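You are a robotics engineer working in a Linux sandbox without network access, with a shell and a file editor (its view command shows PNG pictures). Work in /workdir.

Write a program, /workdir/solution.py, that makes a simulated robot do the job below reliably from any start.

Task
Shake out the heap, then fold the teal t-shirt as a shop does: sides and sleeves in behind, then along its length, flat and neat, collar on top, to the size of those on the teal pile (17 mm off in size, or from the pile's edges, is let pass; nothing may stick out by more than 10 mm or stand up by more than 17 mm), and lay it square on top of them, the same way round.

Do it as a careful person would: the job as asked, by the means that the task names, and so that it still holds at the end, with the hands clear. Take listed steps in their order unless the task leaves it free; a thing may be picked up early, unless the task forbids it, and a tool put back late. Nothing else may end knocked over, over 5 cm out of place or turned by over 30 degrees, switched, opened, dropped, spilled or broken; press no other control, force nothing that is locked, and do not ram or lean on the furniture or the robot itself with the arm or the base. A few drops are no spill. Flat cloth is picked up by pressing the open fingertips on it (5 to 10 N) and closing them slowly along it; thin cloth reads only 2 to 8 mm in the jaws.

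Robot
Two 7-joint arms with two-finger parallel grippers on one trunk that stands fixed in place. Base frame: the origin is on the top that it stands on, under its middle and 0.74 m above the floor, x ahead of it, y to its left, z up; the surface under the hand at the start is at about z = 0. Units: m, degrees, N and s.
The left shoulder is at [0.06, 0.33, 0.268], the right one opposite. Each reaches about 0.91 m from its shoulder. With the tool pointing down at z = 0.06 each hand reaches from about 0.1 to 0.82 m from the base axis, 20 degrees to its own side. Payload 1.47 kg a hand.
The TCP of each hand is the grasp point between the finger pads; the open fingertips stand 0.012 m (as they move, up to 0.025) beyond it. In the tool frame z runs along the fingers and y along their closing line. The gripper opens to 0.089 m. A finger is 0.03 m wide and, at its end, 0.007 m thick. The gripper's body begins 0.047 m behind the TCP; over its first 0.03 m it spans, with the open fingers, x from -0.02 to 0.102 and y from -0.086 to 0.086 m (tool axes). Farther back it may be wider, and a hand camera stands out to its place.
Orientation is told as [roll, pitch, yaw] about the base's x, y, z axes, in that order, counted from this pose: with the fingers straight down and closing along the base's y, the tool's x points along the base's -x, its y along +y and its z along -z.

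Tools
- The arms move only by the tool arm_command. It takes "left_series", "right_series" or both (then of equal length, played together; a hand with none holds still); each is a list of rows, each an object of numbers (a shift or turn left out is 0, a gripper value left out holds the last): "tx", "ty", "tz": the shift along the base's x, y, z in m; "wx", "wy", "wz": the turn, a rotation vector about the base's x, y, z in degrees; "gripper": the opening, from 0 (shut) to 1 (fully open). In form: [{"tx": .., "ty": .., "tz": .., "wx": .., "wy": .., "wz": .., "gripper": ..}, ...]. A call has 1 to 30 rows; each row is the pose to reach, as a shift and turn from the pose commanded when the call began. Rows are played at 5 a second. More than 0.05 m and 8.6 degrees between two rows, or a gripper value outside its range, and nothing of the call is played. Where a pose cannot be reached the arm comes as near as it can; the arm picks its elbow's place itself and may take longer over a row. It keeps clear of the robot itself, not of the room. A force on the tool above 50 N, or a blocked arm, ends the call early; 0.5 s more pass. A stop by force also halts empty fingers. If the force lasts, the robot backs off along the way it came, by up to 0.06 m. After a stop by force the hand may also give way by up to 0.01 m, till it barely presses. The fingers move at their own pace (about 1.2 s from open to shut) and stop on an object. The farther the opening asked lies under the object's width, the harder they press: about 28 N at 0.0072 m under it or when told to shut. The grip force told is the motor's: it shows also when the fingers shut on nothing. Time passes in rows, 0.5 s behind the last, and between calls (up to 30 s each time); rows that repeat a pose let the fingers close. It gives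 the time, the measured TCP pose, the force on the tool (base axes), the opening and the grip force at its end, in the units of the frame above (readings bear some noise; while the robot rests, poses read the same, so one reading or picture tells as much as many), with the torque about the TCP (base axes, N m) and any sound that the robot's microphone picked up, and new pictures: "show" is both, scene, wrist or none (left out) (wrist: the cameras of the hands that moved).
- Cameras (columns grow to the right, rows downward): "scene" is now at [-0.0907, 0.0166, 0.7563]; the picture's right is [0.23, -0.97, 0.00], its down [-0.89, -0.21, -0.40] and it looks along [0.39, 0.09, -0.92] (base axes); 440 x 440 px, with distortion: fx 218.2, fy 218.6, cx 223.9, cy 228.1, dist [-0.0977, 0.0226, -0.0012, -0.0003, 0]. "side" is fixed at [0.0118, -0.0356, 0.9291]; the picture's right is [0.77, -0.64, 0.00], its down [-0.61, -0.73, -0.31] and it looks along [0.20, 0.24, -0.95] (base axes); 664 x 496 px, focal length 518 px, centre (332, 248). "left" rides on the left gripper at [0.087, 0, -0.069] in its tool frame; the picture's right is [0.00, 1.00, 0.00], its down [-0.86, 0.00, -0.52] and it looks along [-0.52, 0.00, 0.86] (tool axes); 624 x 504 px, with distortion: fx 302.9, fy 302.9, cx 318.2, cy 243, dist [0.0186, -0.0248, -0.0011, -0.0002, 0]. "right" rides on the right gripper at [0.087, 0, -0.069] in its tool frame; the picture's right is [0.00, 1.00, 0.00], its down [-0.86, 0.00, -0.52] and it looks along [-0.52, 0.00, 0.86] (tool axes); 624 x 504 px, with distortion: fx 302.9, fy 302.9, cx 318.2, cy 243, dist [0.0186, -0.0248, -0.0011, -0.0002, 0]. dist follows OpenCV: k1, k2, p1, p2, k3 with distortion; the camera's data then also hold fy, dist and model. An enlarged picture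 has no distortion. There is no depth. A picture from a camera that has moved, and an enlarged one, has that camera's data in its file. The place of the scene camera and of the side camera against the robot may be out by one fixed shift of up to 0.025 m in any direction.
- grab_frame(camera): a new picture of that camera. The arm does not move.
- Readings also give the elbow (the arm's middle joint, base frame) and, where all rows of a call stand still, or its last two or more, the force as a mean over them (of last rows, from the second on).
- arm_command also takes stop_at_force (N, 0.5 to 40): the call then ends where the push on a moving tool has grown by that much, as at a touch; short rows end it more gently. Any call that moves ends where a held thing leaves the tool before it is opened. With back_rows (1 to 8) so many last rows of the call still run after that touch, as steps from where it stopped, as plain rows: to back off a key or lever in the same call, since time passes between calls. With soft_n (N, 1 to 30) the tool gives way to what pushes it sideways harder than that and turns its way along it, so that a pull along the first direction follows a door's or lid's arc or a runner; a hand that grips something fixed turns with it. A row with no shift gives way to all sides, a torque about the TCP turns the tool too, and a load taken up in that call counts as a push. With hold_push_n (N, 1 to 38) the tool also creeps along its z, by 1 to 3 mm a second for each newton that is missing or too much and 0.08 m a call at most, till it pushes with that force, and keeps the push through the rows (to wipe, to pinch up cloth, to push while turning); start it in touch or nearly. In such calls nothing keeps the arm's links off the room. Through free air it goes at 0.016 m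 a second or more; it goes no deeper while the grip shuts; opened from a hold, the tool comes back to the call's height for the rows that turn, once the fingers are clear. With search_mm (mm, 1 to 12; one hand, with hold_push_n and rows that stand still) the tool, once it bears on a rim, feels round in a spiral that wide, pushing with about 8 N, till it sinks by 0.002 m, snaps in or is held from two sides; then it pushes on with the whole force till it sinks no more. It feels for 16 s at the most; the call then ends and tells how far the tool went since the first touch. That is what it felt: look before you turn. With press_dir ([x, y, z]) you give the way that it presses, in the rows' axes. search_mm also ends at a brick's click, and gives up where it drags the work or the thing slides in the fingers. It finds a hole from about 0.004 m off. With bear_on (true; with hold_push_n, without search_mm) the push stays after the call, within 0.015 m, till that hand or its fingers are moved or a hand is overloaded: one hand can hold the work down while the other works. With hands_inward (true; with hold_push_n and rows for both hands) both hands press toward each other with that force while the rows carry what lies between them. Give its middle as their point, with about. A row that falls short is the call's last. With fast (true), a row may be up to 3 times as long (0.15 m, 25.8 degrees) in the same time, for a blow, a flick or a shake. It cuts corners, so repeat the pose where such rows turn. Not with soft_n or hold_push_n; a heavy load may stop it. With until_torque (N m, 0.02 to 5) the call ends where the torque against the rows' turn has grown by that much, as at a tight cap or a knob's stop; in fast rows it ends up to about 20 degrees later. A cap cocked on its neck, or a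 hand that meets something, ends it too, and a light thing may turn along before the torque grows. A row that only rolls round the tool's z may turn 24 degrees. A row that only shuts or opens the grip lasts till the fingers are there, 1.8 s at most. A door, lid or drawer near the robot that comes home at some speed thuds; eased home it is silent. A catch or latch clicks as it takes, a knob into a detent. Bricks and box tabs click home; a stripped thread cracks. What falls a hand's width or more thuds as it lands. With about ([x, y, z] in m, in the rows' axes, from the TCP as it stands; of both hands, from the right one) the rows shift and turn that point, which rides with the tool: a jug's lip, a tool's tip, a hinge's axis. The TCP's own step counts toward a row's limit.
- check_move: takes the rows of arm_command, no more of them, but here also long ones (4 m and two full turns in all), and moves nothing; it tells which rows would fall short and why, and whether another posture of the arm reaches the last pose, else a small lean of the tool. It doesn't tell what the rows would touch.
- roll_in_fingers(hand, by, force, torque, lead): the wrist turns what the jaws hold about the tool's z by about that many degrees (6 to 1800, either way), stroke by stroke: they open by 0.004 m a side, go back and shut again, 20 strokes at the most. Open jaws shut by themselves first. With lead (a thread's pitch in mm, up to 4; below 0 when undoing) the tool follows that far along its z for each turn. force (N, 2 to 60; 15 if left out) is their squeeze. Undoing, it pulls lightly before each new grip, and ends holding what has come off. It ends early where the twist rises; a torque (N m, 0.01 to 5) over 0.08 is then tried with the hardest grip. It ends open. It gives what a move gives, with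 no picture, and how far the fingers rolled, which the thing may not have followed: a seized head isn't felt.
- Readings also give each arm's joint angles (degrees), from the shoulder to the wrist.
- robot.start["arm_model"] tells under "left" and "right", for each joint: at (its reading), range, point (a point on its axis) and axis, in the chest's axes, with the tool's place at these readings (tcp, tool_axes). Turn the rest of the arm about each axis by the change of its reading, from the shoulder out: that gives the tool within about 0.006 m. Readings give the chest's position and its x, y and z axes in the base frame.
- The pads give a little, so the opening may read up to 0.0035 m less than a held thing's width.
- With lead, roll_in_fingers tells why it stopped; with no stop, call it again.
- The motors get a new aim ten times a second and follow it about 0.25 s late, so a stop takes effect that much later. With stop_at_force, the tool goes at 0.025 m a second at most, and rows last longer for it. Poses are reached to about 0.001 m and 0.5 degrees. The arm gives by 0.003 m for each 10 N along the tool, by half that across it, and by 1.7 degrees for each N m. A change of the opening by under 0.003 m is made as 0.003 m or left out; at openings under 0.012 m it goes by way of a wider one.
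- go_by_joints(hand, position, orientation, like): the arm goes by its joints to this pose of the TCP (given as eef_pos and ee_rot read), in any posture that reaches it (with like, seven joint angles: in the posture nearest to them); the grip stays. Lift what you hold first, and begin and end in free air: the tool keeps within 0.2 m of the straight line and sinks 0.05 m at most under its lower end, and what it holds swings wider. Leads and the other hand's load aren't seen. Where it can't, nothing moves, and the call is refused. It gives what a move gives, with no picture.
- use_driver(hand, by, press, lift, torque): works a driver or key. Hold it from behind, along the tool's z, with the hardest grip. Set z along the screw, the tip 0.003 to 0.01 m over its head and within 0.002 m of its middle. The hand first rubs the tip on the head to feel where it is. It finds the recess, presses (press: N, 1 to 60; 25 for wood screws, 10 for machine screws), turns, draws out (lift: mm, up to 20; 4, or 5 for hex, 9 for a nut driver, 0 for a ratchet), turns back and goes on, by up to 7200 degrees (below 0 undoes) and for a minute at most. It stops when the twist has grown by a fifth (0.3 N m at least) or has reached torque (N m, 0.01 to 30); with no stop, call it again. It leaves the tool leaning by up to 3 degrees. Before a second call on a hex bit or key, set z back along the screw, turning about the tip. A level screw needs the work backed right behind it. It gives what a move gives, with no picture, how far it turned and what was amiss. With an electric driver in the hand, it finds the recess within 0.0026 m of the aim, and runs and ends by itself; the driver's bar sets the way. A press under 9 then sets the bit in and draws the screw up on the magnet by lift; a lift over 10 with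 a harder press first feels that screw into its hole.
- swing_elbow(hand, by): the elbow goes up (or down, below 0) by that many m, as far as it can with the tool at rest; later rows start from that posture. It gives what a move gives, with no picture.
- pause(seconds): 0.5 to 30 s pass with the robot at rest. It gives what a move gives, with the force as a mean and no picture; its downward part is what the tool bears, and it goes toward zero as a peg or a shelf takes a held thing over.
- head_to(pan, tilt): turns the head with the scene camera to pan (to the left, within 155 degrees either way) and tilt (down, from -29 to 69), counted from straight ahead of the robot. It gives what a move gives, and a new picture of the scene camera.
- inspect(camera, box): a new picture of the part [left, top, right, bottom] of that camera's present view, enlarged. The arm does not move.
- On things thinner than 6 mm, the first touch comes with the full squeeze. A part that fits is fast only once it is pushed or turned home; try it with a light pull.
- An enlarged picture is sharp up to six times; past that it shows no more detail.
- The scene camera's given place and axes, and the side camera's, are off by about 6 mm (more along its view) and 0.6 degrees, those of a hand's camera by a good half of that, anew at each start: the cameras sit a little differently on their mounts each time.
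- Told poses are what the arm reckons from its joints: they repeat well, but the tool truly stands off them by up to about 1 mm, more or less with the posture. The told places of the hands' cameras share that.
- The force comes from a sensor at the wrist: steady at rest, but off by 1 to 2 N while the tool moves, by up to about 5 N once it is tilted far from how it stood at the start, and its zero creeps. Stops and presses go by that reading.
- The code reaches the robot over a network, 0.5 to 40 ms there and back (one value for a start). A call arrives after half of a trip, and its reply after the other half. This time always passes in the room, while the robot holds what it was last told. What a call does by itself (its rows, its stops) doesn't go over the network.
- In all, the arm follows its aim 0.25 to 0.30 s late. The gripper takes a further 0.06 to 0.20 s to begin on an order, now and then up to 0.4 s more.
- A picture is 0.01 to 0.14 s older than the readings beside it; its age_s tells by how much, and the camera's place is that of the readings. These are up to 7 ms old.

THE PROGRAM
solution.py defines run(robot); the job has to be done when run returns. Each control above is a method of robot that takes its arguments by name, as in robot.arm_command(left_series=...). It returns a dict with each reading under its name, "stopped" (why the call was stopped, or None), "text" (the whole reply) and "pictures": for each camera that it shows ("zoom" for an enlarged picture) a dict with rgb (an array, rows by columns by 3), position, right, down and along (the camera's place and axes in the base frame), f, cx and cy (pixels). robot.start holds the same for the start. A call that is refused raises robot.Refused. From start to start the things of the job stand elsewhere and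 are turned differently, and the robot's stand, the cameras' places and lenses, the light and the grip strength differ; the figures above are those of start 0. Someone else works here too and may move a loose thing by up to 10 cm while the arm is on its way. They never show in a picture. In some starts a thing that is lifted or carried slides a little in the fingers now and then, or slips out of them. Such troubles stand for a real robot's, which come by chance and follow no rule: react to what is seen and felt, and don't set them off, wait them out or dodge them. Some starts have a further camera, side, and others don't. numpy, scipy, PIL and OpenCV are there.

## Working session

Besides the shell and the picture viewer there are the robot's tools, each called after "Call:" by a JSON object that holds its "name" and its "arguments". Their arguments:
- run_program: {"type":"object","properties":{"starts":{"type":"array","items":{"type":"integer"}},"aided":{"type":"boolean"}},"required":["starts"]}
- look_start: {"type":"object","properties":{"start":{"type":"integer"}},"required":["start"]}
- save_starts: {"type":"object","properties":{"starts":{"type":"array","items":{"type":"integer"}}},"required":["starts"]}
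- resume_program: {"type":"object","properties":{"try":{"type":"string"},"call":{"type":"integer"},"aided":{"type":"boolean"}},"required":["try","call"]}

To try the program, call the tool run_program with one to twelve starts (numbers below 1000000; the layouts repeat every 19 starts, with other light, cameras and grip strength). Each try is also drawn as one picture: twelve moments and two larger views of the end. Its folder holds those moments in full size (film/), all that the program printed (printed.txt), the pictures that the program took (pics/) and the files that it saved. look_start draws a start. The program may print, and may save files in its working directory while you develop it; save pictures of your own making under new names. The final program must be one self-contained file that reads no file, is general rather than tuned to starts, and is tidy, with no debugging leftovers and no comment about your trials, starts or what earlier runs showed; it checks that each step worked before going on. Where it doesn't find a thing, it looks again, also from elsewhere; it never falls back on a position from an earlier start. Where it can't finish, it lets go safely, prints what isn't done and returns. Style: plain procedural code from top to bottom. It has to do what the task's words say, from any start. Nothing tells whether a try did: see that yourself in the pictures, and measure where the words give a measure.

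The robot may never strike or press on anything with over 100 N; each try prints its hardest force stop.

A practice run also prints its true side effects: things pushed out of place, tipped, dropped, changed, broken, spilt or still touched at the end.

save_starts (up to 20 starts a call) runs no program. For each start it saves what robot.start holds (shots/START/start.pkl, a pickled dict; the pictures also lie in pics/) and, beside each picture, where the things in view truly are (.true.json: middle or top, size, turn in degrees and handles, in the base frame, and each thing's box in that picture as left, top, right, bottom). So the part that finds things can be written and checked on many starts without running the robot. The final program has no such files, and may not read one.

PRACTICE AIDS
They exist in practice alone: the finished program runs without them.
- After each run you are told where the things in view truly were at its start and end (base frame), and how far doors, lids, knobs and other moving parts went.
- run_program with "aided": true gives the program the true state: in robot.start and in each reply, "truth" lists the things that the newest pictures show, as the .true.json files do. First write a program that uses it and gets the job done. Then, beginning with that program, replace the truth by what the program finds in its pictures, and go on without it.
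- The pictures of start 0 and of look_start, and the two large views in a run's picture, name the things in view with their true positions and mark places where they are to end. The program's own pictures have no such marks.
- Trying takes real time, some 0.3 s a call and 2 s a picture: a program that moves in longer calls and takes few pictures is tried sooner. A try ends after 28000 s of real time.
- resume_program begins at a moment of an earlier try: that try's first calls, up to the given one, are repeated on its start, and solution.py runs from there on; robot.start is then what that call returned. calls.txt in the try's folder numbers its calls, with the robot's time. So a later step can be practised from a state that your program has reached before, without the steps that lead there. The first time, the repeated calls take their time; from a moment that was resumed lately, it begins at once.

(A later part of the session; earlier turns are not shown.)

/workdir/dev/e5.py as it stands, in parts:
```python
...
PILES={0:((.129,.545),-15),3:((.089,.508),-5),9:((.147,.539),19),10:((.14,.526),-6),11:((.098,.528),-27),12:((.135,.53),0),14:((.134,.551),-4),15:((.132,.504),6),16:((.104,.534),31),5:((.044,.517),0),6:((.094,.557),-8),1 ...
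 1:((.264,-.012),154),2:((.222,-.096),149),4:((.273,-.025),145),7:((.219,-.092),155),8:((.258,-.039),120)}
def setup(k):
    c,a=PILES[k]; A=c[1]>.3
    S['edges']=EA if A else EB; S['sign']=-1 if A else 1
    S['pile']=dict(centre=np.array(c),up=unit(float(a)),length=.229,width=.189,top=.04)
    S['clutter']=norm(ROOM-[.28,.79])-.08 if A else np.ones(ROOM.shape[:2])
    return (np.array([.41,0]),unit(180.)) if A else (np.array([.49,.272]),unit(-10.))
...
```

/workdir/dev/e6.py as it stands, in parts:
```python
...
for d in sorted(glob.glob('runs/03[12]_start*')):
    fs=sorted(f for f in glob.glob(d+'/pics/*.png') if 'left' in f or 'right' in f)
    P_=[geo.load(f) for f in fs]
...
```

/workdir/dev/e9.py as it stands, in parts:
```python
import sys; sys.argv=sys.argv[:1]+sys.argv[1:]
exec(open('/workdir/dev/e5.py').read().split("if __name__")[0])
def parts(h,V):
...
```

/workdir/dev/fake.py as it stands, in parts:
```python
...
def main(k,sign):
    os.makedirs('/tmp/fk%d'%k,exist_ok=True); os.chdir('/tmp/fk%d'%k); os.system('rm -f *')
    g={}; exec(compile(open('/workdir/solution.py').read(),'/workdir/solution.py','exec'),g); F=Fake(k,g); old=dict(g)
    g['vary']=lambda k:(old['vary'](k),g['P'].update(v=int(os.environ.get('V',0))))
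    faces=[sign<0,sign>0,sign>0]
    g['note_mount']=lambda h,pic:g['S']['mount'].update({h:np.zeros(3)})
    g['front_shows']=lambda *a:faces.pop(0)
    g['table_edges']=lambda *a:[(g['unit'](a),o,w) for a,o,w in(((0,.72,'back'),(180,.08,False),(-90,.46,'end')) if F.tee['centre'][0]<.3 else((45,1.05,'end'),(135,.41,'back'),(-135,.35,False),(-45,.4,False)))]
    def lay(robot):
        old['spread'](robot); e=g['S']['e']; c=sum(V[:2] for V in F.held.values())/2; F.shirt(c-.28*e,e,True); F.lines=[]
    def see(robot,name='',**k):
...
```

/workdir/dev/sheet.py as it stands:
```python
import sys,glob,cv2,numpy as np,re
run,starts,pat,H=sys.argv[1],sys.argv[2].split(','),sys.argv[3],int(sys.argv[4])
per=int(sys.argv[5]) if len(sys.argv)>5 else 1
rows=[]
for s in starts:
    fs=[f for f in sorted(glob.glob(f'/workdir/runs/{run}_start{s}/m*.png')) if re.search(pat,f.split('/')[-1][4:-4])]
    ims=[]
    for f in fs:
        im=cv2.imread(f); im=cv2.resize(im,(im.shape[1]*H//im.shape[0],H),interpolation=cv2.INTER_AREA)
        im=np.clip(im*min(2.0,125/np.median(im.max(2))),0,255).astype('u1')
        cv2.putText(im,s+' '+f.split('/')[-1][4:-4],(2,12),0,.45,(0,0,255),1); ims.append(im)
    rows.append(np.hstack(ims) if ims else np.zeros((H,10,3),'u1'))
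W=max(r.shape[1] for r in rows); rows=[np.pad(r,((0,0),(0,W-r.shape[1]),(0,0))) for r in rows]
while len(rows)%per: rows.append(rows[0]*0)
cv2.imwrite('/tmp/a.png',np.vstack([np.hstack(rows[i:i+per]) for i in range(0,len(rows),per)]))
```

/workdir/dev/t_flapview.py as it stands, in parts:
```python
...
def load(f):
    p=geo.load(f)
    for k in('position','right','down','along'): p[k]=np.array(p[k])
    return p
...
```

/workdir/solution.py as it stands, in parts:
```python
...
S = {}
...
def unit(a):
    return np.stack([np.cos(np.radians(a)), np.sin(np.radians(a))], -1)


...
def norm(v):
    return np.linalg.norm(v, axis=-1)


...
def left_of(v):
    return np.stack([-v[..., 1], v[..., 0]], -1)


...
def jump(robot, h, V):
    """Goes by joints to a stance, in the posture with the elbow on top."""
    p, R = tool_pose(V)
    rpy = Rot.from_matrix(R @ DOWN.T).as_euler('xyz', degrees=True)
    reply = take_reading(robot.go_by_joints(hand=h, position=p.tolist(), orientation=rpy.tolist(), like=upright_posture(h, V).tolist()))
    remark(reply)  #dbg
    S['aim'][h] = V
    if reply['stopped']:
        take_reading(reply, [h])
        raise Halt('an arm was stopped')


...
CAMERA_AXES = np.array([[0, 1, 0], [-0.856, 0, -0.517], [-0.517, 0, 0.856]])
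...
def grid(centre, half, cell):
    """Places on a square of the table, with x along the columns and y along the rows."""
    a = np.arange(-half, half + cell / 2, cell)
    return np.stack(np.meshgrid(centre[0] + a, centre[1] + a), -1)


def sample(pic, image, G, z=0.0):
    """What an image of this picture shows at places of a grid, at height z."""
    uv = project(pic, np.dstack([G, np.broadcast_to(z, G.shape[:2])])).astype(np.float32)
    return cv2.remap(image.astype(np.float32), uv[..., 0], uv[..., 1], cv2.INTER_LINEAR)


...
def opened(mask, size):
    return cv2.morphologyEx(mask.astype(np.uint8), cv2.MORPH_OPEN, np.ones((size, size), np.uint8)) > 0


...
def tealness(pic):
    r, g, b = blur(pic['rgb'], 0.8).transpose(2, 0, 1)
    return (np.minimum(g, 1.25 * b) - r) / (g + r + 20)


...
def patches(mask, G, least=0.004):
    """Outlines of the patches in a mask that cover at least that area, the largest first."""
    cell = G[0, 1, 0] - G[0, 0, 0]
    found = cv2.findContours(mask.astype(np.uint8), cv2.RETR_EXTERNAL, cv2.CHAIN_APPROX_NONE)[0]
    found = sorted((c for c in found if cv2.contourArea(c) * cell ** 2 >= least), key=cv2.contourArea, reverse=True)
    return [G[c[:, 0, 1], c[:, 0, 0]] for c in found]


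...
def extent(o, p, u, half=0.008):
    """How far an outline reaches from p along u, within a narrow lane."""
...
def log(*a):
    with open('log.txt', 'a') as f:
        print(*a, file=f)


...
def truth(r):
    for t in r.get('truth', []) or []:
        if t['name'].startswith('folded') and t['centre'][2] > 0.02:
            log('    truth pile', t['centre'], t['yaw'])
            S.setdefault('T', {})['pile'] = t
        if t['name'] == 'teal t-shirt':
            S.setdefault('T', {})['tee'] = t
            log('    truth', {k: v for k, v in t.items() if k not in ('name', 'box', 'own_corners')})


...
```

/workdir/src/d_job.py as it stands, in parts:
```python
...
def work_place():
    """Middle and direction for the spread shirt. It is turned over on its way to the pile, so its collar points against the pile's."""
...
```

```bash
cd /workdir; grep -vE 'truth|elbow|press|mount' runs/036_start51/log.txt | cut -c1-210 | sed -n 8,70p; python3 dev/sheet.py 036 45,51 'heap|dragged|hang|turned|first|open' 170 1
```

```text
relief pile median 0.032 p95 0.038 p99.5 0.039
gauged {'centre': [0.1, 0.555], 'up': [0.963, 0.269], 'length': 0.237, 'width': 0.187, 'top': 0.032} 15.6
work place [0.39 0.  ] -180 -0.096
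== spread 19.3
both ends: room -0.241 {'left': [0.06, -0.0, 0.0, 34.21, -33.08, -22.49], 'right': [0.25, 0.11, 0.0, 27.02, 0.0, 0.0]}
draw left [0.49  0.254] 0.025 3
pinched t 41.9 | l [0.252, 0.112, 0.029] F6.5 gap 0.0048 q[4, -9, 49, 164, 19, 22, 62]
pinched t 60.7 | r [0.1, 0.076, 0.03] F5.0 gap 0.0041 q[49, 19, 28, 131, 9, 43, 45]
stretch 0.26 1.8
lettering 0.08
change hands: room 0.016 ('left', 'right') {'left': [0.59, 0.0, 0.01, -31.91, 0.0, -0.0], 'right': [0.19, 0.0, 0.01, 68.5, 0.0, 0.0]} 72.0
both ends: room 0.025 {'right': [0.59, 0.01, 0.0, 1.72, 0.0, 0.0], 'left': [0.19, 0.01, 0.0, -1.9, 0.0, 0.0]}
pinched t 96.7 | r [0.589, 0.012, 0.03] F5.2 gap 0.0048 q[19, 45, 16, 86, -15, 50, 40] | l [0.192, 0.01, 0.031] F4.4 gap 0.0041 q[29, 2, 37, 154, -3, 24, 68]
stretch 0.23 1.6
lettering 0.74
laid t 110.8 | l [0.279, 0.229, 0.033] F5.9 gap 0.0031 q[35, -10, -10, 165, -3, 36, -64] | r [0.279, -0.227, 0.032] F1.6 gap 0.0041 q[10, -10, 15, 164, 4, 37, 100]
== lay_by_hem 113.0
hem 0.31 [[0.515, 0.158], [0.521, -0.152]] area 0.0864
hem room 0.025 {'left': [0.501, 0.138, 0.002, -88.891, 0.0, 0.0], 'right': [0.506, -0.132, 0.002, 91.109, 0.0, 0.0]}
pinched t 128.5 | l [0.502, 0.138, 0.028] F5.6 gap 0.0041 q[32, 21, -8, 126, 5, 32, -69] | r [0.507, -0.132, 0.027] F5.1 gap 0.006 q[30, 22, -7, 124, 5, 32, -70]
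   >> 132.8 stopped in row 19 (right hand): the held thing left the tool; the commanded pose is now the measured one [([-0.056, 0.4159, 0.528], [0.1959, 0.1442, 0.4703]), ([0.0201, -0.3499, 0.5619], [0.1959, -0
!! Slip [{'left': array([  0.1975    ,   0.14302903,   0.44625   , -90.        ,
       
== lay_by_hem 141.6
hem 0.065 [[0.241, 0.157], [0.267, 0.097]] area 0.0216
!! Spoilt the hem does not lie open
== spread 144.6
both ends: room 0.025 {'right': [0.25, 0.1, 0.0, -10.4, -29.51, 5.42], 'left': [0.13, 0.19, 0.0, -81.03, -6.24, 39.51]}
pinched t 161.5 | r [0.254, 0.105, 0.035] F6.1 gap 0.0065 q[39, 28, 17, 115, 24, 52, 48] | l [0.128, 0.186, 0.03] F5.4 gap 0.0041 q[32, 1, 38, 157, -7, 60, -2]
stretch 0.17 3.6
lettering 0.03
change hands: room 0.016 ('left', 'right') {'left': [0.59, 0.0, 0.01, -31.91, 0.0, -0.0], 'right': [0.19, 0.0, 0.01, 68.5, 0.0, 0.0]} 172.3
   >> 177.2 stopped in row 20 (left hand): the held thing left the tool; the commanded pose is now the measured one [([0.2469, 0.2142, 0.4679], [0.5902, 0.0054, 0.0904]), ([0.0553, -0.318, 0.5652], [0.1894, -0.
!! Slip [{'left': array([ 5.90000000e-01,  1.17798064e-15,  5.00000000e-02, -3.19081069e
== spread 184.3
both ends: room 0.025 {'right': [0.11, -0.08, 0.0, 14.26, -38.77, -9.85], 'left': [0.28, 0.02, 0.0, 18.72, -28.41, -9.63]}
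pinched t 200.7 | r [0.113, -0.079, 0.031] F3.3 gap 0.0041 q[31, 8, 25, 149, 27, 56, 21] | l [0.276, 0.024, 0.032] F3.6 gap 0.0043 q[34, 15, 8, 135, 32, 49, 35]
stretch 0.18 1.8
lettering 0.02
change hands: room 0.016 ('left', 'right') {'left': [0.59, 0.0, 0.01, -31.91, 0.0, -0.0], 'right': [0.19, 0.0, 0.01, 68.5, 0.0, 0.0]} 210.3
   >> 214.1 stopped in row 15 (right hand): the held thing left the tool; the commanded pose is now the measured one [([0.2249, 0.242, 0.499], [0.5875, 0.0313, 0.1803]), ([-0.0011, -0.3378, 0.5589], [0.1894, -0
!! Slip [{'left': array([  0.58753767,   0.03128689,   0.16      , -21.05016637,
       
end t 224.0 | l [0.376, 0.513, 0.226] F0.1 gap 0.0888 q[-7, -25, -20, 141, -10, 58, 8] | r [0.425, -0.348, 0.226] F0.0 gap 0.0883 q[-2, -23, 0, 141, 0, 57, 0]
```

View /tmp/a.png

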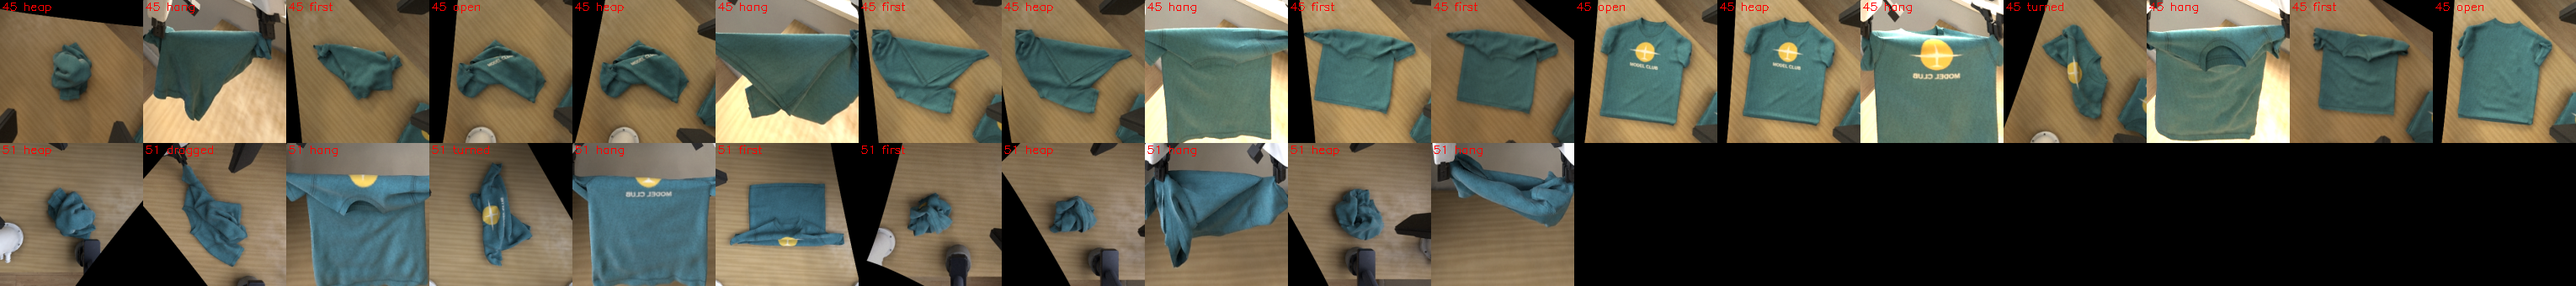

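```bash
cd /workdir; cat > dev/e10.py <<'EOF'
import numpy as np, glob, re, sys, cv2, json
sys.path.insert(0,'/workdir/dev'); import geo
g={}; exec(open('/workdir/solution.py').read(),g); globals().update(g)
np.set_printoptions(precision=1,suppress=True)
S['edges']=[]
for run in sorted(glob.glob('/workdir/runs/036_start*')):
    L=open(run+'/log.txt').read(); head=L[:L.index('gauged')]
    t=re.findall(r'truth pile \[(.*?)\] (\S+)',head)[-1]; c=np.array(eval(t[0]))[:2]; a=float(t[1])+90; F=np.c_[unit(a),unit(a+90)]
    top=float(re.search(r"gauged .*?'top': ([\d.]+)",L).group(1))
    n=head.count('truth pile'); files=[f for f in sorted(glob.glob(run+'/pics/*.png')) if re.search('(left|right)',f) and not f.split('/')[-1].startswith('000')]
    k=len(re.findall(r'truth pile',head)); k=head.count('truth {') if k<2 else k
    # the stereo pair: the first two pictures of one hand that are two calls apart
    ids=[int(f.split('/')[-1][:3]) for f in files]
    pics=[geo.load(f) for f in files[:8]]
    j=[i for i in range(len(pics)-1) if abs(norm(np.subtract(pics[i]['position'],pics[i+1]['position']))-.07)<.004][0]
    h='left' if 'left' in files[j] else 'right'
    m=np.array([float(x) for x in re.findall(r'mount %s \[(.*?)\]'%h,head)[-1].split()])/1000
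    out=[]; masks=[]
    G=grid(c,0.18,0.001)
    for pic in pics[j:j+2]:
        R=np.array([pic['right'],pic['down'],pic['along']]).T@CAMERA_AXES
        pic['position']=np.array(pic['position'])+R@m
        masks.append([sample(pic,tealness(pic),G,top-dz)>0.06 for dz in (0.004,0.01)])
    row=[]
    for i in range(2):
        o=patches(opened(masks[0][i]&masks[1][i],3),G)[0]; q=(o-c)@F*1000
        up=unit(a); e=[extent(o,c,u,0.05) for u in (-up,left_of(up),-left_of(up))]
        row+=[np.array([-e[0]*1000,q[:,0].max(),e[1]*1000,-e[2]*1000,(e[1]-e[2])*500,(e[1]+e[2])*1000])]
    print(run[-2:],'eye',((pic['position'][:2]-c)@F*1000).round(0),*row)
EOF
python3 dev/e10.py
```

```text
38 eye [28. 74.] [-106.8  111.6   92.   -89.7    1.1  181.8] [-108.9  113.8   92.3  -92.4   -0.   184.7]
39 eye [25. 23.] [-108.4  110.4   88.9  -89.7   -0.4  178.6] [-109.8  112.2   90.4  -90.8   -0.2  181.2]
41 eye [116. 136.] [-104.   111.6   92.9  -88.9    2.   181.8] [-107.9  112.6   93.2  -91.4    0.9  184.7]
42 eye [ 5. 20.] [-110.3  106.8   89.7  -87.7    1.   177.3] [-111.3  109.    91.3  -88.6    1.4  180. ]
43 eye [-62. 195.] [-111.   107.    95.   -96.    -0.5  191. ] [-112.  109.   93. -101.   -4.  194.]
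45 eye [ 8. 19.] [-112.6  105.2   91.5  -86.6    2.5  178.1] [-114.2  107.5   92.8  -87.5    2.7  180.3]
46 eye [-26.  16.] [-111.   106.5   90.4  -86.7    1.8  177.1] [-112.4  108.8   91.8  -87.3    2.2  179. ]
48 eye [  8. 109.] [-108.   111.5   93.8  -91.4    1.2  185.2] [-109.6  112.9   93.6  -94.7   -0.5  188.3]
51 eye [92. 31.] [-112.1  114.    92.   -89.5    1.2  181.5] [-115.4  114.7   92.9  -91.5    0.7  184.4]
52 eye [-18. 154.] [-113.3  103.8   93.3  -88.5    2.4  181.8] [-114.3  106.8   93.3  -92.     0.7  185.3]
```

```bash
cd /workdir; grep -vE 'truth|elbow|press|mount' runs/036_start45/log.txt | cut -c1-260 | tail -12; grep -h 'turn over' runs/036_start{39,42,46}/log.txt | cut -c1-30; cat > dev/e11.py <<'EOF'
exec(open('/workdir/dev/e5.py').read().split("if __name__")[0])
g['P']['v']=1; g['log']=print
for k in (2,7):
    setup(k); S['pile']['centre']=np.array(PILES[k][0]); print(work_place())
EOF
python3 dev/e11.py
```

```text
side [0.083 0.09 ] [-0.027 -0.013 -0.001  0.005  0.004  0.003  0.001] other [0.146 0.152 0.189]
== fold_second_side 298.2
side [0.098 0.088] [0.049 0.054 0.058 0.061 0.069 0.102 0.091] other [0.056 0.092 0.093]
turn over: room 0.025 {'left': ([0.519, 0.032, 0.001, -7.4, 0.0, 0.0], [0.544, 0.227, 0.026, -7.4, 0.0, 0.0]), 'right': ([0.222, 0.116, 0.001, -7.4, 0.0, 0.0], [0.232, 0.195, 0.016, -7.4, 0.0, 0.0])}
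pinched t 305.6 | l [0.52, 0.032, 0.031] F6.6 gap 0.0024 q[14, 32, 19, 109, -16, 40, 36] | r [0.223, 0.119, 0.028] F6.5 gap 0.0035 q[85, 21, -15, 127, 10, 31, 70]
over t 308.6 | l [0.542, 0.211, 0.043] F0.6 gap 0.0024 q[-4, 22, 18, 122, -12, 36, 15] | r [0.23, 0.18, 0.034] F2.2 gap 0.0035 q[84, 29, -13, 112, 10, 39, 71]
side [0.098 0.088] [ 0.003  0.003  0.002  0.001 -0.     0.002  0.002] other [0.046 0.084 0.086]
== fold_length 318.8
strip widths [0.151 0.172 0.178 0.175 0.176 0.174] middles [-0.007  0.005  0.008  0.008  0.006  0.004] length 0.428 all 0.182 2.0
turn over: room -0.011 {'left': ([0.235, 0.296, 0.001, -95.4, 2.209, -40.387], [0.618, 0.26, 0.018, -95.4, -3.765, -39.822]), 'right': ([0.219, 0.165, 0.001, 84.6, 5.973, -0.565], [0.609, 0.128, 0.018, 84.6, 0.0, 0.0])}
!! Spoilt the hem is out of reach
end t 322.5 | l [0.376, 0.512, 0.225] F0.0 gap 0.0889 q[-30, -23, 1, 141, 0, 57, 0] | r [0.426, -0.348, 0.225] F0.3 gap 0.0889 q[1, -23, -4, 141, -2, 56, 1]
turn over: room 0.014 {'left':
turn over: room 0.025 {'left':
turn over: room 0.024 {'left':
turn over: room 0.006 {'left':
turn over: room 0.025 {'left':
turn over: room 0.025 {'left':
turn over: room 0.017 {'left':
turn over: room 0.025 {'left':
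turn over: room 0.025 {'left':
   place [0.52 0.29] -10 [ 0.029 -0.003  0.025  0.026  0.11   0.06   0.135  0.076  0.076  0.033
  0.028  0.093  0.025  0.037  0.076]
   place [0.5  0.27] -10 [0.029 0.005 0.025 0.026 0.117 0.055 0.132 0.076 0.076 0.032 0.027 0.081
 0.03  0.028 0.076]
   place [0.43 0.2 ] -10 [0.006 0.025 0.025 0.025 0.082 0.05  0.126 0.073 0.071 0.029 0.032 0.056
 0.105 0.025 0.055]
   place [0.45 0.22] -10 [0.025 0.025 0.025 0.026 0.093 0.049 0.126 0.076 0.076 0.033 0.029 0.06
 0.08  0.028 0.061]
work place [0.45 0.22] -10 -0.119
(array([0.45, 0.22]), array([ 0.985, -0.174]))
   place [0.52 0.29] -10 [ 0.029 -0.003  0.025  0.026  0.11   0.06   0.135  0.076  0.076  0.033
  0.028  0.093  0.025  0.037  0.076]
   place [0.5  0.27] -10 [0.029 0.005 0.025 0.026 0.117 0.055 0.132 0.076 0.076 0.032 0.027 0.081
 0.03  0.028 0.076]
   place [0.43 0.2 ] -10 [0.006 0.025 0.025 0.025 0.082 0.05  0.126 0.073 0.071 0.029 0.032 0.056
 0.105 0.025 0.055]
   place [0.45 0.22] -10 [0.025 0.025 0.025 0.026 0.093 0.049 0.126 0.076 0.076 0.033 0.029 0.06
 0.08  0.028 0.061]
work place [0.45 0.22] -10 -0.119
(array([0.45, 0.22]), array([ 0.985, -0.174]))
```

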